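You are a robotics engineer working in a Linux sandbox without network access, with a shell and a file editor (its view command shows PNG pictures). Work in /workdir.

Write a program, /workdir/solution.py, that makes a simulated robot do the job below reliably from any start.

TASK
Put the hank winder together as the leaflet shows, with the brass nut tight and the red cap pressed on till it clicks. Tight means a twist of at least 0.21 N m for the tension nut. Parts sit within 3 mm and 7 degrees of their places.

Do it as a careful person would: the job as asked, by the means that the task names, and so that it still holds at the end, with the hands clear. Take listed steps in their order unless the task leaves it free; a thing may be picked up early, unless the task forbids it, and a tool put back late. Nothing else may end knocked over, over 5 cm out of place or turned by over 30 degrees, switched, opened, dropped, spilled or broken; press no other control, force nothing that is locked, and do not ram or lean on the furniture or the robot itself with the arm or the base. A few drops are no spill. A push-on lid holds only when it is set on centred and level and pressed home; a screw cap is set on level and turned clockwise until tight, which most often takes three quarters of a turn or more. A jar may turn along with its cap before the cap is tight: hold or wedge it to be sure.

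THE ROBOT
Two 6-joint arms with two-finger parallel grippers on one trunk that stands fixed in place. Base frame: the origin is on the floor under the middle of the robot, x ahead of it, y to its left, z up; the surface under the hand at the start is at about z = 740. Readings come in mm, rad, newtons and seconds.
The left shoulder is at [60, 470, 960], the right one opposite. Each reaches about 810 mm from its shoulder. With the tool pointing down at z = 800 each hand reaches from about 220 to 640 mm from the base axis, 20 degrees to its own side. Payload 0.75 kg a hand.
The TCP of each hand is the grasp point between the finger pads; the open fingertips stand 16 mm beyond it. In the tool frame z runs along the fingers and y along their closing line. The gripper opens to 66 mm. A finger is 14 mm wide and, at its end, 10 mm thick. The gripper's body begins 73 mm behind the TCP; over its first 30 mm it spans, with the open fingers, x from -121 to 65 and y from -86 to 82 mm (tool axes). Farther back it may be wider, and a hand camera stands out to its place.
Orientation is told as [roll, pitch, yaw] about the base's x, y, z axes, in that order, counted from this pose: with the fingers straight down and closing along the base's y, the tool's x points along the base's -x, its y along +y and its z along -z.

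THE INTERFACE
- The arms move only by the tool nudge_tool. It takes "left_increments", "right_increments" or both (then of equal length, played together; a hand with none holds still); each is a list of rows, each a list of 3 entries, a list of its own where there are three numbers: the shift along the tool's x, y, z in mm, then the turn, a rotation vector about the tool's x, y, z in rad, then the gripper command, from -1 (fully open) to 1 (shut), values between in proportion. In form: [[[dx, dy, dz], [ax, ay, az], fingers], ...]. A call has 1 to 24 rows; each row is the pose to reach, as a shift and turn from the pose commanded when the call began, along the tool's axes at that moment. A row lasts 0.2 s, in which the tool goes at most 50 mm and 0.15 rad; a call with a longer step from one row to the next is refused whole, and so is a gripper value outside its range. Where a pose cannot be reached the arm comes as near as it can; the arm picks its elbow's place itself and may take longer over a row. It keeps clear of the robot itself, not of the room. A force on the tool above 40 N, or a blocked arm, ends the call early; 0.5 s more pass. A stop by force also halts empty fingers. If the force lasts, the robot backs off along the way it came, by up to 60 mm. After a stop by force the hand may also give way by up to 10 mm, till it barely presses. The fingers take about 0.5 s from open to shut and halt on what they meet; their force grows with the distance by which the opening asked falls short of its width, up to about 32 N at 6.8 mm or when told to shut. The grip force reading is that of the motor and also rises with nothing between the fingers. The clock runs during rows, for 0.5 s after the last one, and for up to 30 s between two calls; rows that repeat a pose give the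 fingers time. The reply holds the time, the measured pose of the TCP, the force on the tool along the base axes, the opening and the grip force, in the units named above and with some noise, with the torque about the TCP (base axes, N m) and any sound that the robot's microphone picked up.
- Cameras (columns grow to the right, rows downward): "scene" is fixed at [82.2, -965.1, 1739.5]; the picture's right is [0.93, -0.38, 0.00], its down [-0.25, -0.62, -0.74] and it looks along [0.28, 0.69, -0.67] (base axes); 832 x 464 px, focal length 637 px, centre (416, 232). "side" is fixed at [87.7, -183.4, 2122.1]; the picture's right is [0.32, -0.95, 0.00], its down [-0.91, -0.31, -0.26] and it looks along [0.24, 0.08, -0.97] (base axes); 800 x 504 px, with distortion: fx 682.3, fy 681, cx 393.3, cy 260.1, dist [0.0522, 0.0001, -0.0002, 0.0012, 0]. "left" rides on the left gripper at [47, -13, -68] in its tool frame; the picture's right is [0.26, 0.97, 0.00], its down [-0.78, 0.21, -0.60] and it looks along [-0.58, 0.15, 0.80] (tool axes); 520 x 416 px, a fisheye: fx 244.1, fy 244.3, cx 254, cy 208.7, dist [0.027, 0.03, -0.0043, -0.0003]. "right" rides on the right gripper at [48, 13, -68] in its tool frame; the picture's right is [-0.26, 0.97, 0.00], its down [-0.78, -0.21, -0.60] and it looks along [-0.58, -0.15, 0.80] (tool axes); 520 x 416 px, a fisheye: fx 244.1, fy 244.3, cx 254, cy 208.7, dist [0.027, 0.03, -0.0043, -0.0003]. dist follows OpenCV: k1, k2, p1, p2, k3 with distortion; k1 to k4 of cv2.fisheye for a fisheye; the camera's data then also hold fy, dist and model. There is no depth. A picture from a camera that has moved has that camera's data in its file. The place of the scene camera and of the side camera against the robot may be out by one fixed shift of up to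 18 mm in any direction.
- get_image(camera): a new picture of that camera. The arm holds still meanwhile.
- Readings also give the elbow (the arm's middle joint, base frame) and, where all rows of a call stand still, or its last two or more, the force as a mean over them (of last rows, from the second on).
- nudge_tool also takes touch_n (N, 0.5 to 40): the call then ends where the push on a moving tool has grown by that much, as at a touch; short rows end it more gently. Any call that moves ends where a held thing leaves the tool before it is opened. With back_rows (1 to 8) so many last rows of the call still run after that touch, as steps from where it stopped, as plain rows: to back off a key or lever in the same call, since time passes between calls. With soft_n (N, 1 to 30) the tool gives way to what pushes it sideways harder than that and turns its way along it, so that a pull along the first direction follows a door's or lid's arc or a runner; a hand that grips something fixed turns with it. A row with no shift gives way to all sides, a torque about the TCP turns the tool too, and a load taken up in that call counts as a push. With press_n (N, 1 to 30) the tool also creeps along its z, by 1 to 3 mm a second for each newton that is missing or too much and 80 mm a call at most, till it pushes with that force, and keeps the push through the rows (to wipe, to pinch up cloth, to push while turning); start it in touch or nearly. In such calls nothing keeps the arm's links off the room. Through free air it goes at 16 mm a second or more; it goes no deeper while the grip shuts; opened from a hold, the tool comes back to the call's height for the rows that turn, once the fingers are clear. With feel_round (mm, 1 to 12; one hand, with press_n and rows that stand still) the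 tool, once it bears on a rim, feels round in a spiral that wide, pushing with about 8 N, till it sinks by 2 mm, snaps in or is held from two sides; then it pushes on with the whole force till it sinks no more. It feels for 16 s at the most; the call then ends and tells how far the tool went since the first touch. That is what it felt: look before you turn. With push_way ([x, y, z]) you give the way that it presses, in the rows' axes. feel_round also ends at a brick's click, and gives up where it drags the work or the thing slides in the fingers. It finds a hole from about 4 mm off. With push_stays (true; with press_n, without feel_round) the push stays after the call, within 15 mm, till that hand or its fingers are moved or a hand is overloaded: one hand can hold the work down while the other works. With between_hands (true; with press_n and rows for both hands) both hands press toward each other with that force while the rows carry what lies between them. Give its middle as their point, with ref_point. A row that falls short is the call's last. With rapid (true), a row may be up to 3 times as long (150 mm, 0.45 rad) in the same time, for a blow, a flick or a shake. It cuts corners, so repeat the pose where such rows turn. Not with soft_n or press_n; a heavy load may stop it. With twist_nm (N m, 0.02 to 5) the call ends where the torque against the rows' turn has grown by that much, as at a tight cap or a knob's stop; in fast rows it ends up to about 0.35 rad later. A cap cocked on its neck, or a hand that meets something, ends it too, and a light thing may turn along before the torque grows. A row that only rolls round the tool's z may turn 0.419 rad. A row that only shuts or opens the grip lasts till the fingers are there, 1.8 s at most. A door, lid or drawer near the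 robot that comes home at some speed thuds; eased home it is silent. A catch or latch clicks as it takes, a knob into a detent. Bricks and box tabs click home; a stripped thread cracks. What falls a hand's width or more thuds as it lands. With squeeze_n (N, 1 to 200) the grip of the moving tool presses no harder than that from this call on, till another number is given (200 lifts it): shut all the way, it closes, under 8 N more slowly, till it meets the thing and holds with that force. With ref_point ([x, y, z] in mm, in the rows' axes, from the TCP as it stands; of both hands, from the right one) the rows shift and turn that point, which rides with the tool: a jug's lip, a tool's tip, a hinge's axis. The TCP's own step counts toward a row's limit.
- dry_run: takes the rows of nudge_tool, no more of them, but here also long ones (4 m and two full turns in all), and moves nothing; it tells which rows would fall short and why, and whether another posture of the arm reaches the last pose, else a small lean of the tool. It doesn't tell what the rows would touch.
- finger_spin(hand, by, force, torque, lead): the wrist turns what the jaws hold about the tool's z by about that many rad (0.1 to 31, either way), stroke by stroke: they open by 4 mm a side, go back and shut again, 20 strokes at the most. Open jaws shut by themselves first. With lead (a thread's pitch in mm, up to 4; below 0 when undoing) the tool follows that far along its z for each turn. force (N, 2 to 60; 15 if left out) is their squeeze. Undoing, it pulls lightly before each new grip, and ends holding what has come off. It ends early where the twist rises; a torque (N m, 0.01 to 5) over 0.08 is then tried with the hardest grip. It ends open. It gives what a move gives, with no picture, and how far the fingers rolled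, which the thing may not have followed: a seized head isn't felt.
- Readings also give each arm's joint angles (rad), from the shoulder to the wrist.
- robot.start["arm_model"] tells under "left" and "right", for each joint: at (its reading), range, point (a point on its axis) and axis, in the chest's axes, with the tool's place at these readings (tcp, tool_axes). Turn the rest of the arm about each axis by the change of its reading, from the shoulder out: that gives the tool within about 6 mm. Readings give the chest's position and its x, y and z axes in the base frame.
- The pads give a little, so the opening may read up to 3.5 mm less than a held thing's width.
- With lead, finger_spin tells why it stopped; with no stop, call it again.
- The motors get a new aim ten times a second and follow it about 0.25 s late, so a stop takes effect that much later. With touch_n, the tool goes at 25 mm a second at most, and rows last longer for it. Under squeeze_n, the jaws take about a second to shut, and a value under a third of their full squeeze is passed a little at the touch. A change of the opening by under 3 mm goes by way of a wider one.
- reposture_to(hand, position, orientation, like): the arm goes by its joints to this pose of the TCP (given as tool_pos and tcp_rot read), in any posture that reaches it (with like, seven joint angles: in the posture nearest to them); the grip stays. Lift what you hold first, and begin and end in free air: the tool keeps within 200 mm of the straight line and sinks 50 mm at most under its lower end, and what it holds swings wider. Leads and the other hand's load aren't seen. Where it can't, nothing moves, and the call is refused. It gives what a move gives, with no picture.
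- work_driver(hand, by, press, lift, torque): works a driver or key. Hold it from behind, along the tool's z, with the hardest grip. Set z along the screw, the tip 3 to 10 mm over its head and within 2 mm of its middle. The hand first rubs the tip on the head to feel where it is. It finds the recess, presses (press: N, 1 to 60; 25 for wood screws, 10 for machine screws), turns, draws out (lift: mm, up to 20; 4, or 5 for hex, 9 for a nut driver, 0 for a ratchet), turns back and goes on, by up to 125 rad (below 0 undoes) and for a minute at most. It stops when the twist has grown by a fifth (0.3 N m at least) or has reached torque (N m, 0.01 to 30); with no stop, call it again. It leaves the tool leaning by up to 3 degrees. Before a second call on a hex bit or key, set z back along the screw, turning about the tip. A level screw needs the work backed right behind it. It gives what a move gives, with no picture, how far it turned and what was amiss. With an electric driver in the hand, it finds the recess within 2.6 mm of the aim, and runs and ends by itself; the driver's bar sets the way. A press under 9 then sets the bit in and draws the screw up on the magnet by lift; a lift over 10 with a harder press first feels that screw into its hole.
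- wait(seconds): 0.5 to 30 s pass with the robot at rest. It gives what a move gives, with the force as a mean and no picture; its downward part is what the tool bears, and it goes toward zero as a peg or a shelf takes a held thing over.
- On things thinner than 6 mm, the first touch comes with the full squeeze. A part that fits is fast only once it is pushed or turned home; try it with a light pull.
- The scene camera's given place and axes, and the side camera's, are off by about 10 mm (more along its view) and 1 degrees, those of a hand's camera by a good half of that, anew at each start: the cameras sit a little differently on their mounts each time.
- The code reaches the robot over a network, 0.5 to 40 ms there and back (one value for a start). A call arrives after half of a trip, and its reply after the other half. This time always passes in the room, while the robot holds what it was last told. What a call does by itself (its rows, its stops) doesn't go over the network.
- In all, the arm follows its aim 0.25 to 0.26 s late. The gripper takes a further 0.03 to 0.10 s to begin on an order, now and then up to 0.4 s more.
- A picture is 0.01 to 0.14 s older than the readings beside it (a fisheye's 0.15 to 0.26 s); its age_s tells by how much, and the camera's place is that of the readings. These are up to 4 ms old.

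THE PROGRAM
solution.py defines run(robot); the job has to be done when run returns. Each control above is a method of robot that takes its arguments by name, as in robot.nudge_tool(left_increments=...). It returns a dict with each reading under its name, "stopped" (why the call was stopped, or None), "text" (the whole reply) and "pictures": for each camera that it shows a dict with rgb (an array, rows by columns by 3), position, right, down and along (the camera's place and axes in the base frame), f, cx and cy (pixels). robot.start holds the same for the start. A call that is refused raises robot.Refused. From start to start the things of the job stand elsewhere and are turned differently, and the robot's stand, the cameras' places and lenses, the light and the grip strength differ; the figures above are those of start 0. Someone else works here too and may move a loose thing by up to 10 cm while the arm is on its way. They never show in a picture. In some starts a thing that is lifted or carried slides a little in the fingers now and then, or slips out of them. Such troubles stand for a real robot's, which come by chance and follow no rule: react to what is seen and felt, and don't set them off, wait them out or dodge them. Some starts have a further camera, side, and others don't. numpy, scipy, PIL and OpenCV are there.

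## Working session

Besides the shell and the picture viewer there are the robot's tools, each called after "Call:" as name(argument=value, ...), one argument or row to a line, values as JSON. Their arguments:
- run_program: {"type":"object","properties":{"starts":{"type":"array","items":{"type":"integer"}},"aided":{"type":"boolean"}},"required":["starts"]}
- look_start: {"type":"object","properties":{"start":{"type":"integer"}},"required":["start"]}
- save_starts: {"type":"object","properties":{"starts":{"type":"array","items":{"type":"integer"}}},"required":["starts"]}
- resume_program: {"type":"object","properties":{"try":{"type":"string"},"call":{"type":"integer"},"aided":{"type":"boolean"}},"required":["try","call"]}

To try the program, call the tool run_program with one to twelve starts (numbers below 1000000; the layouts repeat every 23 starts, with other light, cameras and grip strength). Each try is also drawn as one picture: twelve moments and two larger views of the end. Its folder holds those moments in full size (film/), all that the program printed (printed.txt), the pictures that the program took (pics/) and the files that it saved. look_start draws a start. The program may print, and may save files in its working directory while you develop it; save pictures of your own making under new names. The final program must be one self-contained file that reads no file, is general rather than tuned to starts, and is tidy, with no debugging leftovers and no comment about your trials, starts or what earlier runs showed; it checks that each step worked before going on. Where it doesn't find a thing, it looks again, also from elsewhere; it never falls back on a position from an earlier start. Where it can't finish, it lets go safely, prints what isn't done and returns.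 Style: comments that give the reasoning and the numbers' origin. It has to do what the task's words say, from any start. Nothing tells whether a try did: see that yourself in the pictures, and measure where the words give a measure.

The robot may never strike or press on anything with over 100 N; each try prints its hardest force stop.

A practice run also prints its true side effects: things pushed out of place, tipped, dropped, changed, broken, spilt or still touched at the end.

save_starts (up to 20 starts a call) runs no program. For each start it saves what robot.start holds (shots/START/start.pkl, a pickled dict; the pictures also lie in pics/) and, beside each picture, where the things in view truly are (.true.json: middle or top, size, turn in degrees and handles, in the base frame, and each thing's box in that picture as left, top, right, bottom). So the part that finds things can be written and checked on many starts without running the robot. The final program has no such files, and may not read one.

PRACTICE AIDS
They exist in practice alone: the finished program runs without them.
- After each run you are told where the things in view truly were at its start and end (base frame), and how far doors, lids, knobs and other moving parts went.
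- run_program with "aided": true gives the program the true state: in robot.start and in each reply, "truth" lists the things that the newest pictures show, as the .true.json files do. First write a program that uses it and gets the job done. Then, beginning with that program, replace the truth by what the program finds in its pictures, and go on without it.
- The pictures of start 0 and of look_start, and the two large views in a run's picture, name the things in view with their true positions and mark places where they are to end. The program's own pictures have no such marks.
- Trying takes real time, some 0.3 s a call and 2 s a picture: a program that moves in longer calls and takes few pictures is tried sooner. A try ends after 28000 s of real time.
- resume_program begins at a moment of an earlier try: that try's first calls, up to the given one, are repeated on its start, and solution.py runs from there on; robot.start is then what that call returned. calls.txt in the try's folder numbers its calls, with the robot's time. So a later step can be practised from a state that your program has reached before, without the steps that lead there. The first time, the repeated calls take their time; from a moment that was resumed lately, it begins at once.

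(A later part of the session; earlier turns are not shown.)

```bash
cd /workdir && cat src/g_worker.py && cat src/e_room.py
```

```text
# ------------------------------------------------------------------------------------------------ moving and looking

class Worker:
    """Moves the hands about the room without touching anything, and looks at things."""

    def __init__(self, robot):
        self.calibration, self.sounds = Calibration(), []
        self.hands = [Hand(robot, side, self.calibration, self.sounds) for side in ("right", "left")]
        self.right, self.left = self.hands
        self.room = Room(self.calibration)
        self.swept = []  # the pictures of the last sweep

    def rest_pose(self, hand):
        """Above the arm's own foot, clear of the table and of the other arm."""
        return at(SHOULDER[hand.side] + (220, 0, 70)) @ POINTING_DOWN

    def rest(self, hand):
        if norm(place_of(hand.tool) - place_of(self.rest_pose(hand))) > 60:
            self.cross(hand, self.rest_pose(hand))

    def travel(self, hand, goal):
        self.rest(self.left if hand is self.right else self.right)
        self.cross(hand, goal)

    def cross(self, hand, goal):
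        """Go up as far as needed, across and down to goal."""
        heights = self.room.heights().widened(10)
        points = np.vstack([BODY, gripper_fingers(round(max(hand.opening, hand.width)))])
        if hand.load:
            points = np.vstack([points, apply(hand.load.pose, hand.load.part.shape.solid[::9])])
        pace = 22 if hand.load else 26
        for _ in range(3):
            # Rising at the rim of its reach, the arm draws in rather than stretch any more.
            start, elbow = hand.tool, min(STRETCHED, hand.q[2], hand.joints_for(goal)[2])
            if norm(place_of(goal - start)[:2]) > 80:  # a tall part may have been moved into the way
                heights = Heights(np.maximum(heights.z, TALLEST))
            for rise, drop in sorted(grid(*[(0, 15, 30, 50, 75, 100, 140, 200)] * 2), key=sum):
                over, above = at(rise * Z) @ start, at(drop * Z) @ goal
                if heights.gap(np.array([over, above]), points).min() > 10:
                    path = hand.line(above, pace, over, elbow)
                    if heights.gap(hand.tool_at(path), points).min() > 10:
                        break
            else:
                raise Trouble("no free way")
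            path = [*(hand.line(over, pace, None, elbow) if rise else []), *path,
                    *(hand.line(goal, pace, above, elbow) if drop else [])]
            if hand.play(path + path[-1:]):
                return
            hand.go(at(25 * Z) @ hand.tool, 10)
            pace = 14
        raise Trouble("the way is blocked")

    def look(self, hand, calibrating=False):
        view = hand.look()
        self.calibration.add(view, 45 if calibrating else 16)
        if calibrating:
            self.calibration.refine(view)
        return view

    def find_plates(self):
        """Find the base and the board from high up: once they are known, first near where they were."""
        calibration, known = self.calibration, bool(self.calibration.views)
        for attempt, (x, y) in enumerate(((400, -120), (400, -250), (340, -30), (480, -200), (420, -400), (400, -120))):
            self.travel(self.right, at((x, y, 1050)) @ POINTING_DOWN)
            view, before = self.right.look(), (calibration.state.copy(), calibration.information)
            if known and attempt < 2:
                calibration.loosen(BASE, 15)
                calibration.loosen(BOARD, 3)
            else:
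                calibration.find_plates(view)
            calibration.add(view, 45)
            if view.fixes(BASE) and (known or view.fixes(BOARD)):
                self.room.map_fixtures()
                return view
            calibration.state, calibration.information = before
        raise Trouble("the base and the parts board are not to be seen")

    def look_at_base(self, hand, slid):
        """A picture from just over the base, which may have slid by about so much since the last one."""
        self.calibration.loosen(BASE, slid)
        view = self.look(hand)
        if BASE not in view.edges:
            self.calibration.loosen(BASE, 8)
            self.calibration.add(view, 45)
        self.room.map_fixtures()
        return view

    def check_base(self, hand):
        """A picture after the hand has worked on the base. If that leaves the base's place open, it is found anew."""
        view = self.look_at_base(hand, 2.5)
        if not view.fixes(BASE):
            self.find_plates()
            view.locate()
        return view

    def look_at(self, spot, distance, earlier=(), hands=None, varied=False):
        """Take a picture of spot with the tool distance from it, from another direction than the earlier ones.

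        varied: from wrist angles unlike those of the pictures so far, which is what calibration needs.
        """
        azimuth, lean, roll = grid(np.arange(0, 360, 30), (0, 15, 30, 45), np.arange(0, 360, 30)).T * DEG
        heights = self.room.heights().widened(14)
        for back in (distance, distance + 50, distance + 100):
            poses = at(spot) @ about(Z, azimuth) @ about(Y, -lean) @ about(Z, roll) @ POINTING_DOWN @ at(-back * Z)
            options = []
            for hand in hands or self.hands:
                q = hand.joints_for(poses)
                eyes = apply(poses, np.array([[48.0, 0, -68]]))[:, 0]
                cost = (0.2 * norm(q - hand.q) + 0.5 * lean + 0.5 * np.maximum(abs(q[:, 3]) - 0.9, 0)
                        + 7 * np.maximum(STRETCHED - q[:, 2], 0))
                for view in earlier:
                    cost += 4 * np.maximum(35 * DEG - angle(eyes - spot, view.eye - spot), 0)
                if varied:
                    used = [view.q for view in self.calibration.views if view.hand is hand] + [hand.q]
                    cost -= np.min([norm((q - other) * (1, 1, 1, 1.5, 1.5, 0.6)) for other in used], 0)
                # Until an arm is calibrated, and the parts are found, the hand keeps well above the tallest part.
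                usable = (room_to_limits(q) > 0.05) & (place_of(poses)[:, 2] > (870 if varied else 0))
                options += [(cost[k], hand, poses[k]) for k in np.nonzero(usable)[0]]
            for _, hand, goal in sorted(options, key=lambda option: option[0]):
                if heights.gap(goal[None], np.vstack([BODY, gripper_fingers(OPEN)]))[0] > 18:
                    if hand.opening < OPEN:
                        hand.grip(OPEN)
                    self.travel(hand, goal)
                    return self.look(hand, varied)
        return None

    def sweep(self, varied=False):
        """Pictures of the whole work area, each hand taking the spots on its side."""
        board, base = self.room.board, self.room.base
        plan = [(self.right, base, ((0, -80), (-60, 60), (70, 100))),
                (self.right, board, ((130, -160), (130, -60), (20, -90), (-130, -140), (-110, -30), (0, 0))),
                (self.left, board, ((-130, 150), (0, 160), (130, 160), (140, 50), (110, -60), (0, -40), (-90, -110),
                                    (-120, 40)))]
        views = [self.look_at(apply(plate, np.array([x, y, BOARD_TOP])), 150, self.swept, [hand], varied)
                 for hand, plate, spots in plan for x, y in spots]
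        self.swept = [view for view in views if view]
        return self.swept

    def survey(self):
        """Find the plates from high up, calibrate both arms on them, then find the leaflet and the parts."""
        view = self.find_plates()
        self.calibration.refine(view)
        self.travel(self.left, at((380, self.room.board[1, 3] + 80, 1040)) @ POINTING_DOWN)
        views = [view, self.look(self.left, True)] + self.sweep(True)
        for view in views:
            view.locate()
        self.room.leaflet = find_leaflet(views)
        self.room.near_edge, self.room.left_edge = find_table(views, place_of(self.room.board))
        self.room.map_fixtures()
        self.search(self.room.parts, None, views)

    def confirm(self, part, view):
        """Sharpen a part's pose with a new picture. False if that picture does not show it there."""
        shape = part.shape
        for old in part.views:
            old.locate()
        others = [old for old in part.views if angle(old.eye - part.middle, view.eye - part.middle) > 15 * DEG]
        views = [view] + others[:3]
        spot = np.r_[part.middle[:2], apply(part.pose, shape.solid)[:, 2].min()]
        fit = self.room.fit(shape, views, np.concatenate([[part.pose], resting_poses(shape, spot)]))
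        if not Fit(shape, [view], fit.pose[None], (1.5, 1.2), (0.3, 0.3, 0.3, 0.01, 0.01, 0.01)).good:
            return False
        part.pose, part.views = fit.pose, views
        return True

    def look_round(self, spot, distance, count=2, earlier=()):
        """Pictures of spot from several sides."""
        views = []
        for _ in range(count):
            views += filter(None, [self.look_at(spot, distance, [*earlier, *views])])
        return views

    def search(self, parts, spot, views=()):
        """Look for parts in the given pictures or round spot, then everywhere, then closely at whatever is like them.

        Gives all the pictures.
        """
        views, visited = list(views), []
        hints = self.room.find(parts, views) if views else []
        for stage in range(2 if spot is None else 0, 7):
            hints = [hint for hint in hints if all(norm(hint - other) > 40 for other in visited)]
            if all(part.pose is not None for part in parts) or stage > 2 and not hints:
                break
            if stage < 2:
                views += self.look_round(spot, (130, 190)[stage], 2, views)
            elif stage == 2:
                views += self.sweep()
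            else:
                visited.append(hints[0])
                views += self.look_round(hints[0], 110, 3)
            hints = self.room.find(parts, views)
        return views
# ------------------------------------------------------------------------------------------------ the room

BOARD_TOP, BASE_TOP, TALLEST = 749.0, 754.0, 816.0
# On the base, in its frame: place and height of the tip.
FEED_SPINDLE, ARM_SPINDLE, SOCKET = np.array([[0, 115, 834.6], [0, -65, 810.6], [0, 52, 774.0]])
STACKS = (FEED_SPINDLE, (WASHER, SPOOL, CONE, NUT)), (SOCKET, (GUIDE,)), (ARM_SPINDLE, (BUSH, ARM, CAP))
NUT_THREAD = 7.2  # how far above its seat the nut rests on the thread before it is turned
SURE = 17  # a fit's score over three pictures: 20 or more for a part, under 15 for a shadow or a fitting
PAPER = Paint((-0.05, 0.2), (-0.15, 0.1), (0.35, 2.0))


def groundness(colours):
    table = np.exp(-0.5 * (norm(colours[..., :2]) / 0.03) ** 2) * (abs(colours[..., 2]) < 0.35)
    return np.maximum(table, np.maximum(*(norm(colours[..., :2] - c[:2]) < 0.1 for c in (WOOD, GREEN))))


def disc(size):
    return cv2.getStructuringElement(cv2.MORPH_ELLIPSE if size > 3 else cv2.MORPH_RECT, (size, size))


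def post(x, y, top, radius):
    points = block((-radius, -radius, top), (radius, radius, top), 1)
    return points[norm(points[:, :2]) <= radius] + (x, y, 0)


def slab(x, y, top, half_x, half_y):
    return block((x - half_x, y - half_y, top), (x + half_x, y + half_y, top), 1.3)


def board_fittings():
    """The board's locating pins, rails, peg cups and the line guide's holder, in its frame."""
    pins = (-95, -120), (-95, -45), (-95, 30), (-95, 115), (-10, -125), (85, 115)
    return np.vstack([post(x, y, 755, 3) for x, y in pins] + [slab(-10, y, 757, 20, 4) for y in (-5, 85)]
                     + [post(90, y, 764, 11) for y in (-50, 20)] + [slab(90, -125, 765, 16, 13)])


def gripper_body():
    """Points on the rail, the cameras and the wrist, in tool axes, some 4 mm larger than measured."""
    return np.vstack([block((-37, -82, -102), (37, 82, -72), 9), block((35, -32, -100), (72, 32, -60), 9),
                      block((-124, -32, -142), (-60, 32, -92), 12), block((-45, -45, -240), (50, 45, -110), 25)])


@lru_cache(maxsize=32)
def gripper_fingers(width):
    """Points on both fingers, close enough together to notice a spindle.

    They include the room that the fingers' broad roots sweep as they shut on a part that is 14 to 18 mm narrower.
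    """
    rings = np.concatenate([finger(FINGER_BULK, side, width, 5) for side in (1, -1)]
                           + [finger(FINGER_BULK, side, max(width - 16, 0), 5)[:13:2] for side in (1, -1)])
    between = (rings + np.roll(rings, 1, 1)) / 2
    return np.concatenate([rings, between[:, (1, 2, 5, 6)]], 1).reshape(-1, 3)


BODY = gripper_body()
DECK = slab(130, 0, 838, 34, 650)  # the robot's own, which carries both arms: up to x = 160 and z = 833, and a margin


class Heights:
    """The height of whatever stands on the table, on a 2 mm grid."""

    CORNER, STEP, SIZE = np.array([100.0, -900.0]), 2.0, (450, 800)

    def __init__(self, z=None):
        self.z = np.full(self.SIZE, TABLE, np.float32) if z is None else z

    def cells(self, points):
        index = ((points[..., :2] - self.CORNER) / self.STEP + 0.5).astype(int)
        return np.clip(index[..., 0], 0, self.SIZE[0] - 1), np.clip(index[..., 1], 0, self.SIZE[1] - 1)

    def plus(self, *clouds):
        z = self.z.copy()
        for points in clouds:
            np.maximum.at(z, self.cells(points), points[:, 2])
        return Heights(z)

    def widened(self, margin, operation=cv2.dilate):
        return Heights(operation(self.z, disc(2 * round(margin / self.STEP) + 1)))

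    def under(self, points):
        return self.z[self.cells(points)]

    def gap(self, poses, points):
        """For each pose, how far the lowest of the points is above what is under it."""
        gaps = [np.zeros(0)]
        for first in range(0, len(poses), 100):
            moved = apply(poses[first:first + 100], points)
            gaps.append((moved[..., 2] - self.under(moved)).min(1))
        return np.concatenate(gaps)


def votes(views, points, tests, on_table=None):
    """For each colour test, the share of the pictures in which each point looks that colour; near ones count more.

    Floor and leaflet are pale as well, so a picture has a say on paleness only if its line of sight ends on_table.
    """
    totals, weights = np.zeros((len(tests), len(points))), np.full((len(tests), len(points)), 0.15)
    for view in views:
        uv = view.project(points)
        weight = view.clear(uv) * np.minimum(250 / norm(points - view.eye), 1) ** 3
        seen = np.nonzero(weight > 0.08)[0]
        colours = view.colour(uv[seen])
        behind = view.eye + (points[seen] - view.eye) * ((TABLE - view.eye[2]) / (points[seen, 2:] - view.eye[2]))
        for k, test in enumerate(tests):
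            say = weight[seen] * (on_table(behind) if test is paleness else 1)
            totals[k, seen] += say * test(colours)
            weights[k, seen] += say
    return totals / weights


def find_leaflet(views):
    """Pose of the middle of the leaflet's foot, 420 mm wide: paper behind that line and none in front of it."""
    xs, ys, best = np.arange(450, 900, 4), np.arange(-700, 500, 4), (0.3, None)
    paper = votes(views, grid(xs, ys, [TABLE]), [PAPER]).reshape(len(xs), len(ys))
    for yaw in np.arange(-18, 19, 1.5) * DEG:
        spots = apply(about(Z, yaw), grid(xs, ys, [TABLE]))
        turned = sample(paper, (spots[:, 1::-1] - (ys[0], xs[0])) / 4).reshape(paper.shape)
        strip = cv2.blur(turned, (420 // 4, 3))
        score = (strip[4:] - strip[:-4]).ravel()
        if score.max() > best[0]:
            best = score.max(), pose(yaw * Z, spots[score.argmax() + 2 * len(ys)])
    return best[1]


def find_table(views, board):
    """The table's near edge (x) and left edge (y), going outward across the board, whose middle is given.

    In some lights the floor to the left looks half like the table. In doubt the table is taken to go on there, so
    that no part is left out of the search.
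    """
    xs, ys = board[0] + np.arange(120, -400, -4), board[1] + np.arange(-120, 400, 4)
    ground = votes(views, grid(xs, ys, [TABLE]), [groundness]).reshape(len(xs), len(ys))
    rows, columns = (np.percentile(ground, 88, axis) for axis in (1, 0))
    return xs[np.cumsum(rows - 0.5).argmax()], ys[np.cumsum(columns - 0.4).argmax()]


def leaflet_points(foot):
    """The sheet leans back 134 mm on its way up to 265 mm; it is taken 8 mm nearer and 25 mm wider on either side."""
    points = block((-8, -235, 0), (200, 235, 0), 1.3)
    points[:, 2] = np.minimum((points[:, 0] + 10) * 265 / 134, 275)
    return apply(foot, points)


class Part:
    def __init__(self, shape):
        self.shape = shape
        self.pose = None  # unknown until it is found
        self.last_seen = None
        self.views = []  # the pictures that show it where it lies now
        self.fitted = False  # in its place on the winder
        self.failed = []  # the tool poses at which taking it has not worked

    @property
    def middle(self):
        return apply(self.pose, self.shape.middle)

    def lose(self, spot):
        """It has to be found anew, first round spot."""
        self.pose, self.fitted, self.last_seen = None, False, spot


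def telling_views(views, spot, count=3):
    """The nearest pictures that show spot well and from clearly different directions."""
    around = spot + 12 * np.vstack([np.eye(3), -np.eye(3)])
    shown = {view: view.clear(view.project(around)).mean() for view in views}
    chosen = []
    for view in sorted(views, key=lambda view: norm(view.eye - spot) / (shown[view] + 0.01) ** 2):
        if shown[view] > 0.6 and all(angle(view.eye - spot, other.eye - spot) > 15 * DEG for other in chosen):
            chosen.append(view)
    return chosen[:count]


class Room:
    def __init__(self, calibration):
        self.calibration = calibration
        self.parts = [Part(shape) for shape in (WASHER, SPOOL, CONE, NUT, GUIDE, BUSH, ARM, CAP, PEG, PEG)]
        self.leaflet = self.near_edge = self.left_edge = None
        self.fixtures, self.mapped_base = Heights(), np.eye(4)

    @property
    def board(self):
        return BOARD.pose(self.calibration.state)

    @property
    def base(self):
        return BASE.pose(self.calibration.state)

    def map_fixtures(self):
        """Everything but the parts. Until the leaflet is found, a long one is assumed close behind the board."""
        for part in self.parts:
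            if part.fitted:  # it has gone along with the base
                part.pose = self.base @ inv(self.mapped_base) @ part.pose
        self.mapped_base = self.base
        on_board = np.vstack([slab(0, 0, BOARD_TOP, *BOARD.half), board_fittings()])
        on_base = np.vstack([slab(0, 0, BASE_TOP, *BASE.half), post(*FEED_SPINDLE, 4), post(*ARM_SPINDLE, 4),
                             slab(*SOCKET, 16, 13), slab(0, -400, 800, 250, 170)])  # the last is the other kit
        feet = [self.leaflet] if self.leaflet is not None else [
            at((self.board[0, 3] + 170, y, TABLE)) for y in (-400, 0, 400)]
        self.fixtures = Heights().plus(apply(self.board, on_board), apply(self.base, on_base), DECK,
                                       *map(leaflet_points, feet))

    def heights(self, without=None):
        return self.fixtures.plus(*(apply(part.pose, part.shape.solid) for part in self.parts
                                    if part.pose is not None and part is not without))

    def loose(self, besides=None):
        return [part for part in self.parts if part.pose is not None and not part.fitted and part is not besides]

    def gone(self, part, view):
        """Whether a picture has a clear line of sight to where the part was, and does not show it there."""
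        shape = part.shape
        points, normals = apply(part.pose, shape.faces[:, :3]), rotate(part.pose, shape.faces[:, 3:6])
        sight = unit(view.eye - points)
        steps = points + sight * np.arange(12, 130, 4)[:, None, None]
        open_view = (self.heights(without=part).widened(4).under(steps) < steps[..., 2]).all(0)
        facing = np.maximum(dot(sight, normals), 0) * shape.shows_paint(sight, normals)
        weight = facing * open_view * view.shows(points) * (norm(view.eye - points) < 260)
        paint = shape.likeness(view.colour(view.project(points)), shape.faces[:, 6], view.shaded)
        return weight.sum() > 0.5 * facing.sum() and weight @ paint < 0.15 * weight.sum()

    def on_table(self, points):
        """Which points lie over the open table, at least 6 mm inside its edges and in front of the leaflet."""
        inside = (points[:, 0] > self.near_edge + 6) & (points[:, 1] < self.left_edge - 6)
        if self.leaflet is None:
            return inside
        behind, beside, _ = apply(inv(self.leaflet), points).T
        return inside & ((behind < -6) | (abs(beside) > 225 + np.maximum(behind, 0)))

    def fit(self, shape, views, guesses):
        """Fit a loose part. If it seems to stand flat on table, board or base, it is tried exactly so as well:
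        pictures from above tell its height and tilt less well than that does."""
        fit = Fit(shape, views, guesses)
        if shape is ARM:
            fit = Fit(shape, views, slid(shape, fit.pose))
        T = fit.pose if axis_of(fit.pose)[2] > 0 else flipped(shape, fit.pose)
        x, y, bottom = place_of(T)
        level = max([TABLE] + [top for plate, top in ((BOARD, BOARD_TOP), (BASE, BASE_TOP)) if np.all(
            abs(apply(inv(plate.pose(self.calibration.state)), place_of(T))[:2]) < plate.half)])
        if angle(axis_of(T), Z) < 25 * DEG and abs(bottom - level) < 14:
            T = frame(T[:3, 0], Z, (x, y, level))
            T = T if axis_of(fit.pose)[2] > 0 else flipped(shape, T)
            flat = Fit(shape, views, T[None], (5, 3, 2, 1.2), (20, 20, 0.2, 0.003, 0.003, 0.6))
            if flat.score > 0.85 * fit.score:
                return flat
        return fit

    def candidates(self, parts, views):
        """Fits of these parts' shapes at the spots where their colours show from all sides, each with its pictures."""
        xs, ys = np.arange(self.near_edge - 40, 780, 3), np.arange(self.base[1, 3] - 230, self.left_edge + 60, 3)
        spots = grid(xs, ys, [TABLE])
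        spots[:, 2] = self.fixtures.widened(6, cv2.erode).under(spots)
        free = (spots[:, 2] < 760) & (self.heights().under(spots) <= self.fixtures.under(spots))
        shapes, heights = list(dict.fromkeys(part.shape for part in parts)), np.array([9, 18, 28, 42])
        tests = [paleness if shape.paints[0] is PALE else shape.paints[0] for shape in shapes]
        levels = np.array([votes(views, spots + height * Z, tests, self.on_table) for height in heights])
        # When only a few parts are left to find, fainter spots are tried as well.
        spare, faint = (2, 0.3) if len(parts) > 3 else (5, 0.08)
        for k, shape in enumerate(shapes):
            maps = levels[heights < shape.height + 8, k].reshape(-1, len(xs), len(ys))
            if tests[k] is paleness:  # what is pale over more than 40 mm is no part
                maps = [cv2.morphologyEx(level, cv2.MORPH_TOPHAT, disc(15)) for level in maps]
            blurred = [cv2.GaussianBlur(level * free.reshape(level.shape), (0, 0), min(shape.radius, 16) / 6)
                       for level in maps]
            strength, extent = np.max(blurred, 0).ravel(), max(shape.radius, shape.height / 2)
            lookalikes = sum(part.shape.paints[0] is shape.paints[0] for part in parts)
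            for tried in range(lookalikes + spare):
                if strength.max() < (0.08 if tried < lookalikes else faint):
                    break
                spot = spots[strength.argmax()].copy()
                core = (norm(spots - spot) < 1.7 * extent) & (strength > 0.7 * strength.max())
                spot[:2] = spots[core, :2].mean(0)
                strength[norm(spots[:, :2] - spot[:2]) < 1.1 * extent + 8] = 0
                chosen = telling_views(views, spot + 12 * Z)
                if len(chosen) > 1:
                    yield self.fit(shape, chosen, resting_poses(shape, spot)), shape, chosen

    def find(self, parts, views, least=SURE):
        """Find those of the parts that are missing. Gives the spots that look only a little like one, best first.

        The best fits choose first, and no two parts share a spot.
        """
        parts, hints = [part for part in parts if part.pose is None], []
        for fit, shape, chosen in sorted(self.candidates(parts, views) if parts else [], key=lambda one: -one[0].score):
            middle = apply(fit.pose, shape.middle)
            wanted = [part for part in parts if part.shape is shape and part.pose is None]
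            if wanted and all(norm(part.middle - middle) > 16 for part in self.parts if part.pose is not None):
                if fit.good and fit.score > least:
                    wanted[0].pose, wanted[0].views = fit.pose, chosen
                else:
                    hints.append(middle)
        # The parts that are found no longer draw the search away from their neighbours.
        return hints if all(part.pose is None for part in parts) else self.find(parts, views, least)
```

```bash
cd /workdir && cat src/h_task.py
```

```text
# ------------------------------------------------------------------------------------------------ taking and leaving

class Handler(Worker):
    """Picks loose parts up and sets them down."""

    nut_tight = False

    def seat_of(self, part):
        """Each part rests on the one before it; the pegs go into the winding arm wherever that points."""
        shape, base, arm = part.shape, self.room.base, self.part(ARM)
        if shape is PEG:
            x = PEG_HOLE if part is self.part(PEG) else -PEG_HOLE
            T = arm.pose if arm.fitted else self.seat_of(arm).pose
            return Seat(T @ at((x, 0, ARM.height - PIN_LENGTH)) @ spins(PEG), PIN_LENGTH)
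        tip, stack = next((tip, stack) for tip, stack in STACKS if shape in stack)
        z = BASE_TOP + sum(below.height for below in stack[:stack.index(shape)])
        z += NUT_THREAD if shape is NUT and not self.nut_tight else 0
        return Seat(base @ pose((shape is ARM) * 90 * DEG * Z, (tip[0], tip[1], z)) @ spins(shape), tip[2] - z)

    def part(self, shape):
        return next(part for part in self.room.parts if part.shape is shape)

    def planner(self, part):
        return Planner(self.room, self.hands, part, self.seat_of(part))

    def in_the_way(self, part):
        """The loose part that keeps this one from being moved, and the places that it has to keep away from.

        The others are thought away, nearest first, until there is a way.
        """
        shoulder = min(SHOULDER.values(), key=lambda place: norm(place - part.middle))
        behind = part.middle + 70 * unit((shoulder - part.middle) * (1, 1, 0))
        others = sorted(self.room.loose(besides=part), key=lambda other: norm(other.middle - behind))
        poses = [other.pose for other in others]
        try:
            for other in others:
                other.pose = None
                move = self.planner(part).plan()
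                if move:
                    return other, [behind, place_of(move.seat.pose)]
        finally:
            for other, T in zip(others, poses):
                other.pose = T
        part.lose(part.middle)
        raise Trouble(f"no way to take hold of it at {part.last_seen.round()}")

    def above(self, part, tool, height):
        """The tool pose drawn back until the fingertips are height over the top of the part."""
        top = apply(part.pose, part.shape.solid)[:, 2].max()
        return at(max(top + height - apply(tool, TIPS)[2], height) * way_out(tool)) @ tool

    def lookout(self, part, tool):
        """The tool pose drawn back until the part can be seen whole and the open gripper clears its neighbours."""
        poses = np.array([self.above(part, tool, height) for height in range(24, 90, 6)])
        gaps = self.room.heights().widened(6).gap(poses, np.vstack([BODY, gripper_fingers(OPEN)]))
        return poses[np.minimum(gaps, 5).argmax()]

    def approach(self, part, away_from=()):
        """Bring a hand above the part and look; give the move that takes it from where it is seen to be."""
        move = self.planner(part).plan(None, away_from)
        for _ in range(3):
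            if move is None:
                break
            hand, before = move.hand, part.pose
            self.travel(hand, self.lookout(part, move.tool))
            self.notice(self.look(hand), part)
            # The tool follows the part's middle and tilt, but not the meaningless spin of a round one.
            shift = aligned(part.shape, part.pose, before) @ inv(before)
            move.tool = shift @ move.tool
            cost = Space(self.room, part).costs(hand, move.tool[None], move.grasp.opening, picking=True)
            if norm(turn_of(shift)) < 8 * DEG and cost < np.inf:
                break
            move = self.planner(part).plan(hand, away_from)
        return move

    def notice(self, view, part):
        """Check that the part, and those round it, are still where they were.

        One picture may show little of a part, above all of polished steel, so in doubt it looks from other sides.
        """
        doubted = [other for other in self.room.loose(besides=part) if self.room.gone(other, view)]
        doubted += [] if self.confirm(part, view) else [part]
        for other in doubted:
            other.lose(other.middle)
        if doubted:
            self.search(doubted, doubted[-1].last_seen)
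        moved = [other for other in doubted if other.pose is None or norm(other.middle - other.last_seen) > 8]
        if moved:
            raise Trouble("not where it was: " + ", ".join(other.shape.name for other in moved))

    def straddle(self, part, move):
        """Bring the open fingers down on either side of the part."""
        hand, out = move.hand, way_out(move.tool)
        ready, close = self.above(part, move.tool, 8), at(7 * out) @ move.tool
        if norm(hand.miss(ready, BITE)[:2]) > 12 or angle(hand.tool[:3, 1], ready[:3, 1]) > 10 * DEG:
            self.travel(hand, self.lookout(part, move.tool))
        hand.opening = move.grasp.opening
        hand.go(ready)
        hand.settle(ready, BITE, 1.5)
        if hand.lower(close, BITE, 15, out) < 4:
            hand.steer(at(-2.5 * out) @ close, BITE, True)
        hand.lower(move.tool, BITE, 3, out)
        miss = hand.miss(move.tool, BITE)
        if miss[2] > 4 or norm(miss[:2]) > 4:
            hand.go(self.lookout(part, hand.tool))
            raise Trouble("the fingers are held up")

    def take(self, part, move):
        hand, shape = move.hand, part.shape
        part.failed.append(move.tool)  # until it is lifted
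        self.straddle(part, move)
        hand.grip(0, squeeze_n=200)
        self.calibration.loosen(BOARD, 0.7)
        # The opening reads about 1 mm less than the width held.
        if not move.grasp.width - 4 < hand.width < (2 * shape.radius if shape.round else move.grasp.width) + 2:
            width = hand.width
            hand.grip(min(max(move.grasp.opening, width + 10), OPEN))
            hand.go(self.lookout(part, hand.tool))
            part.lose(part.middle)
            raise Trouble(f"the fingers closed to {width} mm, not to its {move.grasp.width} mm")
        hand.load, part.pose = Load(part, move.grasp, move.tool), None
        hand.go(at(30 * Z) @ hand.tool, 7)  # straight up, out of any cup or holder
        part.failed.clear()

    def drag(self, part):
        """Draw a part that no grasp reaches nearer, with the shut fingers on it. False if there is no way to."""
        move = self.planner(part).pull()
        if move:
            self.travel(move.hand, self.lookout(part, move.tool))
            self.notice(self.look(move.hand), part)
            move = self.planner(part).pull()
        if move is None:
            return False
        hand, pressed = move.hand, at(-5 * Z) @ move.tool  # with 5 to 10 N; the pads hold better than the table does
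        self.travel(hand, self.lookout(part, move.tool))
        hand.grip(0, squeeze_n=10)
        hand.settle(at(8 * Z) @ move.tool, TIPS, 1)
        hand.lower(pressed, TIPS, 3)
        hand.play(hand.line(move.seat.pose @ inv(part.pose) @ pressed, 5, pressed), pressing=True)
        hand.go(at(30 * Z) @ hand.tool)
        hand.grip(OPEN)
        part.lose(apply(move.seat.pose, part.shape.middle))
        return True

    def measure(self, load, view):
        """A part's pose in the fingers, or None. They centre it and line it up, but it may slide or tilt between them.

        One picture tells depth and tilt poorly, so a pose far from the last one has to fit clearly better.
        """
        def fit(xs, zs, tilts, shift, tilt):
            x, z, tilts = grid(xs, zs, tilts).T
            guesses = at(BITE + np.c_[x, 0 * x, z]) @ about(Y, tilts * DEG) @ at(-BITE) @ load.pose
            return Fit(load.part.shape, [view], view.tool @ guesses, (4, 3, 2, 1.2, 0.8),
                       (shift, 0.5, shift, 0.015, tilt, 0.015), view.tool)

        best = fit((0, 2, -2), (0, 2, -2), [0], 1.5, 0.025)
        if best.quality < 0.6:
            far = fit(range(-14, 15, 7), range(-7, 22, 7), range(-75, 76, 15), 6, 0.3)
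            best = far if far.score > 1.25 * max(best.score, 0) + 3 else best
        return aligned(load.part.shape, inv(view.tool) @ best.pose, load.pose) if best.good else None

    def hover(self, hand, seat):
        """Carry the load to above its seat and measure it there. Gives the pose in which it is to be let go."""
        load = hand.load
        for attempt in range(4):
            tools = at(3 * Z) @ seat.poses @ load.tool
            costs = Space(self.room, load.part).costs(hand, tools, load.opening, seat.depth + 20, near=True)
            if costs.min() == np.inf:
                raise Trouble("as it lies in the fingers, it cannot be put there")
            before, choice = load.pose, costs.argmin()
            self.travel(hand, at((seat.depth + 20) * Z) @ tools[choice])
            view = self.look_at_base(hand, 0.7) if seat.final else self.look(hand)
            seen = self.measure(load, view)
            load.pose = before if seen is None else seen
            if seat.final:
                if BASE not in view.edges and attempt == 0:
                    self.find_plates()
                    seen = None
                elif load.part.shape is PEG:
                    self.follow_arm([view])
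                seat = self.seat_of(load.part)
            if seen is not None and norm(turn_of(seen @ inv(before))) < 5 * DEG:
                break
        return seat.poses[choice]

    def follow_arm(self, views):
        """The fitted winding arm is free to turn on its spindle. False if the pictures do not show where it points."""
        arm = self.part(ARM)
        guesses = np.concatenate([[arm.pose], self.seat_of(arm).pose @ about(Z, np.arange(-90, 90, 5) * DEG)])
        fit = Fit(BAR, views, guesses, (4, 3, 2, 1.2, 0.8), (0.3, 0.3, 0.1, 0.001, 0.001, 0.2))
        seen = fit.quality > 0.33 and fit.edges > 15  # by its edges alone, as cap and pegs hide much of its blue
        if seen:
            arm.pose = aligned(ARM, fit.pose, arm.pose)
        for part in self.room.parts:
            if part.shape is PEG and part.fitted:
                part.pose = self.seat_of(part).pose
        return seen

    def let_go(self, hand):
        load, hand.load = hand.load, None
        load.part.pose, load.part.views = hand.tool @ load.pose, []
        hand.grip(load.opening)
        hand.go(self.lookout(load.part, hand.tool), 9)
        hand.grip(OPEN)

    def set_down(self, hand, seat):
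        """A part that is pressed on the board drags it along, and standing pegs topple. Heights are good to 1.5 mm,
        so a squat part is let go 2 mm up; only a tall one is taken down till it touches."""
        load = hand.load
        tool, height = self.hover(hand, seat) @ load.tool, -1.5 if load.part.shape in (PEG, GUIDE) else 2
        hand.go(at(11 * Z) @ tool)
        if hand.lower(at(height * Z) @ tool, BITE, 2.5) + height > 7:
            hand.go(at(30 * Z) @ hand.tool)
            raise Trouble("something lies on the spot where it was to be set down")
        self.let_go(hand)
        self.notice(self.look(hand), load.part)

    def put_aside(self, hand):
        """After trouble: set down what the hand still holds, on a free spot or else where it came from."""
        tried = []
        for last in (False, False, True):
            load = hand.load
            if not hand.holding:
                break
            try:
                move = Move() if last else self.planner(load.part).relay([Move(0, hand, load)], Move(), tried)
                tried += [place_of(move.seat.pose)] if move.seat else []
                self.set_down(hand, move.seat or Seat(load.origin[None]))
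            except Trouble as trouble:
                print(f"Setting the {load.part.shape.name} aside: {trouble}.")
        if hand.holding:
            bottom = apply(hand.tool @ hand.load.pose, hand.load.part.shape.solid)[:, 2].min()
            hand.lower(at((TABLE - bottom) * Z) @ hand.tool, BITE, 4)
            self.let_go(hand)
        if hand.load:  # it has slipped out, somewhere near here
            hand.load.part.lose(np.r_[place_of(hand.tool)[:2], BOARD_TOP])
            hand.load = None
            hand.grip(OPEN)


# ------------------------------------------------------------------------------------------------ the job

# A part goes on if it is within about 1.5 mm. If it does not, it is tapped on these rings, with a picture before each.
TAPS = [np.vstack([0 * X, radius * spokes(count, 0.3 * count)]) for radius, count in ((1.4, 6), (2.8, 9), (4.2, 13))]
STROKE = 2.7  # how far the wrist rolls to either side
NUT_TWIST = 0.21  # N m, as the task asks
ARM_PLAY = 1.3 * DEG  # the pegs are 65 mm out on the winding arm, so this puts them 1.5 mm off their places


class Assembler(Handler):
    def seated(self, part, T):
        """Whether a measured pose is the seat's, as far as a picture tells. A part on its spindle cannot be off
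        sideways, and one that has missed it or hangs on its tip is 5 mm or more too high."""
        seat = self.seat_of(part).pose
        error = inv(seat) @ aligned(part.shape, T, seat)
        return norm(error[:2, 3]) < 5.5 and -6 < error[2, 3] < 5 and angle(axis_of(error), Z) < 12 * DEG

    def enter(self, hand, tool, depth, offsets):
        """Tap until the part sinks over its spindle or into its hole. Gives the tool pose that then has it seated."""
        mouth, probe = place_of(hand.load.pose), min(depth + 2, 9)
        for offset in offsets:
            entry = at(offset + depth * Z) @ tool
            if hand.miss(entry, mouth)[2] < 10:
                hand.go(at(15 * Z) @ entry)
            hand.settle(at(6 * Z) @ entry, mouth, 0.35)
            # The heights are good to about 2 mm, and a chamfer takes up 1 mm more.
            if hand.lower(at(-probe * Z) @ entry, mouth, 2.5) < probe - min(depth - 2.2, 6):
                return at(hand.miss(entry, mouth) * (1, 1, 0) + offset) @ tool
        return None

    def insert(self, hand):
        """Bring the load to its seat, and see that it is there and has not just slid or tilted in the fingers."""
        load = hand.load
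        # A tap beside a peg's hole turns the winding arm a little, so there it looks before each one.
        for offsets in np.vstack(TAPS[:2])[:, None] if load.part.shape is PEG else TAPS:
            seat = self.seat_of(load.part)
            target = self.hover(hand, seat)
            tool = self.enter(hand, target @ load.tool, seat.depth, offsets)
            if tool is not None:
                mouth = place_of(load.pose)
                if seat.depth > 25 and hand.lower(at(7 * Z) @ tool, mouth, 12) < 7:
                    hand.steer(at(4 * Z) @ tool, mouth, True)
                hand.lower(tool, mouth, 3)
                if load.part.shape is CAP:
                    self.press(hand, tool, mouth)
                    if self.cap_holds:
                        return
                seen = self.measure(load, self.look_at_base(hand, 1.5))
                load.pose = load.pose if seen is None else seen
                if self.seated(load.part, hand.tool @ load.pose):
                    return
            hand.go(at(15 * Z) @ hand.tool, 5)
            self.calibration.loosen(BASE, 2)
        raise Trouble("it does not go on")

    @property
    def cap_holds(self):
        """It snaps as it goes home, and pops if it comes off again."""
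        return [sound for sound in self.sounds if sound in ("snap", "click", "pop")][-1:] in (["snap"], ["click"])

    def press(self, hand, tool, point):
        """Push harder and harder until the cap is heard; that takes about 10 N, and 14 mm make up to 30 N."""
        for depth in np.arange(2, 15, 2):
            if self.cap_holds or not hand.steer(at(-depth * Z) @ tool, point, True, pressing=True):
                break
        hand.play([hand.q] * 2, pressing=True)

    def press_with_fingertips(self, cap):
        hand = self.right
        tools = self.seat_of(cap).poses @ at(CAP.height * Z) @ POINTING_DOWN @ at(-TIPS)
        tool = tools[Space(self.room, cap).costs(hand, tools, 0).argmin()]
        self.travel(hand, at(30 * Z) @ tool)
        hand.grip(0, squeeze_n=10)
        hand.settle(at(8 * Z) @ tool, TIPS, 1)
        hand.lower(tool, TIPS, 3)
        self.press(hand, tool, TIPS)
        hand.go(at(30 * Z) @ tool)
        hand.grip(OPEN)

    def screw_down(self, nut):
        """Turn the nut clockwise stroke by stroke; it runs freely for some six turns of 1.25 mm."""
        hand, (_, _, width, _, _) = self.right, HOLDS[NUT][0]
        # At this height the fingertips stay 6 mm clear of the cone, and the nut's rim is on the broad part of the pads.
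        tools = self.seat_of(nut).poses @ at((17.5 - (not self.nut_tight) * NUT_THREAD) * Z) @ POINTING_DOWN
        tool = tools[abs(hand.joints_for(tools)[:, 5] + STROKE - 0.2).argmin()]
        self.travel(hand, self.above(nut, tool, 24))
        self.look_at_base(hand, 0.7)
        centre = np.r_[place_of(self.seat_of(nut).pose)[:2], tool[2, 3]]
        hand.opening = width + 14
        free, stiff = [0.05], False  # the twists of free strokes; the wrist's own friction reads as about that much
        for _ in range(20):
            # Once the nut stops, the pads roll along it and take the hand up to 10 mm aside; so it centres anew.
            hand.settle(frame(hand.tool[:3, 0], -Z, centre), 11 * Z, 1.5)
            hand.roll(-STROKE - hand.q[5], 0.4)
            hand.settle(frame(hand.tool[:3, 0], -Z, centre), 11 * Z, 0.7)
            hand.grip(0, squeeze_n=200 if stiff else 9)
            if abs(hand.width - width) > 4:
                break
            if stiff:
                twist = self.tighten(hand) - np.clip(np.median(free), 0, 0.1)
                self.nut_tight, stiff = twist > 1.3 * NUT_TWIST, twist > 0.3 * NUT_TWIST
            else:
                # Under this light grip the pads slip at about 0.15 N m, so the stop on twist may not come.
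                stiff = not hand.roll(2 * STROKE, 0.35, twist_nm=0.15) or self.twist(hand) > 0.17
                free += [] if stiff else [self.twist(hand)]
            if self.nut_tight or hand.width < width - 10:
                break
            hand.grip(width + 14)
        hand.grip(min(hand.width, width) + 14)
        hand.go(self.above(nut, hand.tool, 24), 9)
        hand.grip(OPEN)
        view = self.check_base(hand)
        if self.nut_tight and not self.seen_seated(nut, [view]):
            self.nut_tight = False
            raise Trouble("the nut has jammed before it is down on the cone")

    def twist(self, hand):
        """The clockwise twist that the hand gives, with the wrist's own friction in it."""
        return hand.reading[hand.side + "_torque"][2]

    def tighten(self, hand):
        """Go on in small steps with the full grip, until the twist is well over what is asked, or does not come, or
        the nut begins to leave the pads. Gives the twist; one reading is off by up to 0.1 N m, so five are averaged."""
        twists, width = [0.0] * 5, hand.width
        for step in range(30):
            hand.roll(0.02, 0.03)
            twists.append(self.twist(hand))
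            twist = np.mean(twists[-5:])
            if twist > 1.8 * NUT_TWIST or step > 8 and twist < 0.5 * NUT_TWIST or hand.width < width - 1.5:
                break
        return twist

    def seen_seated(self, part, views):
        """Whether the part is seen in its seat. Before it says no, it looks from two more sides."""
        shape, views = part.shape, list(views)
        for more in (True, True, False):
            if shape is PEG:
                self.follow_arm(views)
            seat = self.seat_of(part).pose
            guesses = np.concatenate([at(height * Z) @ slid(shape, seat) for height in (0, 7, 14)])
            fit = Fit(shape, views, guesses, (4, 3, 2, 1.2), (2, 2, 3, 0.1, 0.1, 0.2))
            if fit.good and self.seated(part, fit.pose):
                return True
            if more:
                views += self.look_round(apply(seat, shape.middle), 90, 1, views)
        return False

    def search_winder(self, part):
        """A part that is nowhere on the table may have come to rest on its spindle or beside it."""
        seat = self.seat_of(part)
        views = self.look_round(place_of(seat.pose) + seat.depth * Z, 120, 3)
        guesses = [at(np.outer(np.arange(0, seat.depth + 8, 7), Z)) @ seat.pose]
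        guesses += [resting_poses(part.shape, place_of(seat.pose) + offset) for offset in 18 * spokes(5)]
        fit = Fit(part.shape, views, np.concatenate(guesses))
        if fit.good and fit.quality > 0.42:
            part.pose, part.views = fit.pose, views

    def locate(self, part):
        """Find a part that is missing. A half hidden one fits only weakly, so the second round asks for less."""
        for least in (SURE, 0):
            views = self.search([part], part.last_seen)
            if part.pose is None:
                self.search_winder(part)
            self.room.find([part], views, least)
        return part.pose is not None

    def fit_on(self, hand):
        part = hand.load.part
        self.insert(hand)
        self.let_go(hand)
        view = self.check_base(hand)
        if not self.seen_seated(part, [view]):
            part.lose(part.middle)
            raise Trouble("it is not seen in its place")
        part.pose, part.fitted = self.seat_of(part).pose, True
        if part.shape is ARM:
            self.follow_arm([view])

    def install(self, part):
        """Find the part, take it, if need be by way of a free spot, and put it on; after trouble, begin again."""
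        for _ in range(12):
            try:
                if not self.locate(part):
                    break
                if self.seated(part, part.pose):
                    part.pose, part.fitted = self.seat_of(part).pose, True
                    return
                moving, move = part, self.approach(part)
                if move is None and part.shape is ARM and self.drag(part):
                    continue
                if move is None:
                    moving, places = self.in_the_way(part)
                    move = self.approach(moving, places)
                if move is None:
                    raise Trouble(f"the {moving.shape.name} is in its way")
                self.take(moving, move)
                if not move.seat.final:
                    self.set_down(move.hand, move.seat)
                    continue
                self.fit_on(move.hand)
                return
            except Trouble as trouble:
                print(f"The {part.shape.name}: {trouble}.")
                for hand in self.hands:
                    self.put_aside(hand)
                self.find_plates()
        raise Trouble(f"the {part.shape.name} could not be {'found' if part.pose is None else 'put on'}")

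    def make_fast(self):
        """Tighten the nut and press the cap home, once they are on; a push on the winding arm can lever the cap off."""
        for _ in range(3):
            try:
                if self.part(NUT).fitted and not self.nut_tight:
                    self.screw_down(self.part(NUT))
                if self.part(CAP).fitted and not self.cap_holds:
                    self.press_with_fingertips(self.part(CAP))
            except Trouble as trouble:
                print(f"Making the nut and the cap fast: {trouble}.")

    def arm_turn(self):
        """How far the fitted winding arm is turned out of line with the base."""
        seat = self.seat_of(self.part(ARM)).pose
        return turn_of(inv(seat) @ self.part(ARM).pose)[2]

    def straighten(self):
        """Shut the fingers on an end of the winding arm where that should be, which turns it into line.

        The open fingers take in 10 degrees at a time. What one go has missed by, the next one allows for.
        """
        arm, bias = self.part(ARM), 0
        grasps = [[Grasp(ARM, (x, 9, OPEN, 0, 0), lean * DEG) for lean in (0, 15, -15)] for x in (70, -70)]
        for _ in range(12):
            aim = np.clip(0, self.arm_turn() - 10 * DEG, self.arm_turn() + 10 * DEG)
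            moves = self.planner(arm).picks(self.seat_of(arm).pose @ about(Z, aim - bias), grasps)
            if abs(self.arm_turn()) < ARM_PLAY or not moves:
                break
            hand, tool = moves[0].hand, moves[0].tool
            self.travel(hand, self.lookout(arm, tool))
            self.straddle(arm, moves[0])
            hand.settle(tool, BITE, 0.3)
            for force in (12, 20):  # the fingers may halt at the first touch
                hand.grip(0, squeeze_n=force)
            hand.grip(OPEN)
            hand.go(at(75 * Z) @ tool)
            if not self.follow_arm([self.check_base(hand)]):
                break
            bias += 0.6 * np.clip(self.arm_turn() - aim, -2 * DEG, 2 * DEG) * (aim == 0)

    def inspect(self):
        """Look at the whole winder from two sides and put right what has shifted. False if it has to look again."""
        self.calibration.loosen(BASE, 2)
        views = self.look_round(apply(self.room.base, np.array([0, -10, 800.0])), 130)
        self.room.map_fixtures()
        arm_seen = self.follow_arm(views)
        # The nut and the cap keep the parts under them in place.
        outermost = [part for part in self.room.parts if part.shape in (GUIDE, CAP, PEG)]
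        missing = [part for part in outermost if not self.seen_seated(part, views)]
        for part in missing:
            part.lose(part.middle)
        if missing or not arm_seen:
            return False
        if abs(self.arm_turn()) > ARM_PLAY + 0.3 * DEG:  # two looks differ by about that much
            self.straighten()
            return False
        return True

    def assemble(self):
        self.survey()
        for _ in range(4):
            for part in self.room.parts:
                if not part.fitted:
                    self.install(part)
                    self.make_fast()
            if self.inspect():
                break
            self.make_fast()
        else:
            raise Trouble("the last check of the winder keeps failing")
        if not self.nut_tight or not self.cap_holds:
            raise Trouble("the cap has not clicked" if self.nut_tight else "the nut has not come tight")


def run(robot):
    job = Assembler(robot)
    try:
        job.assemble()
        print("The winder is put together.")
    except Trouble as trouble:
        missing = [part.shape.name for part in job.room.parts if not part.fitted]
        print(f"Not done: {trouble}. Not on the winder: {', '.join(missing) or 'nothing'}.")
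    for hand in job.hands:
        try:
            job.put_aside(hand)
            job.rest(hand)
        except Trouble as trouble:
            print(f"The {hand.side} hand is not back at rest: {trouble}.")
```

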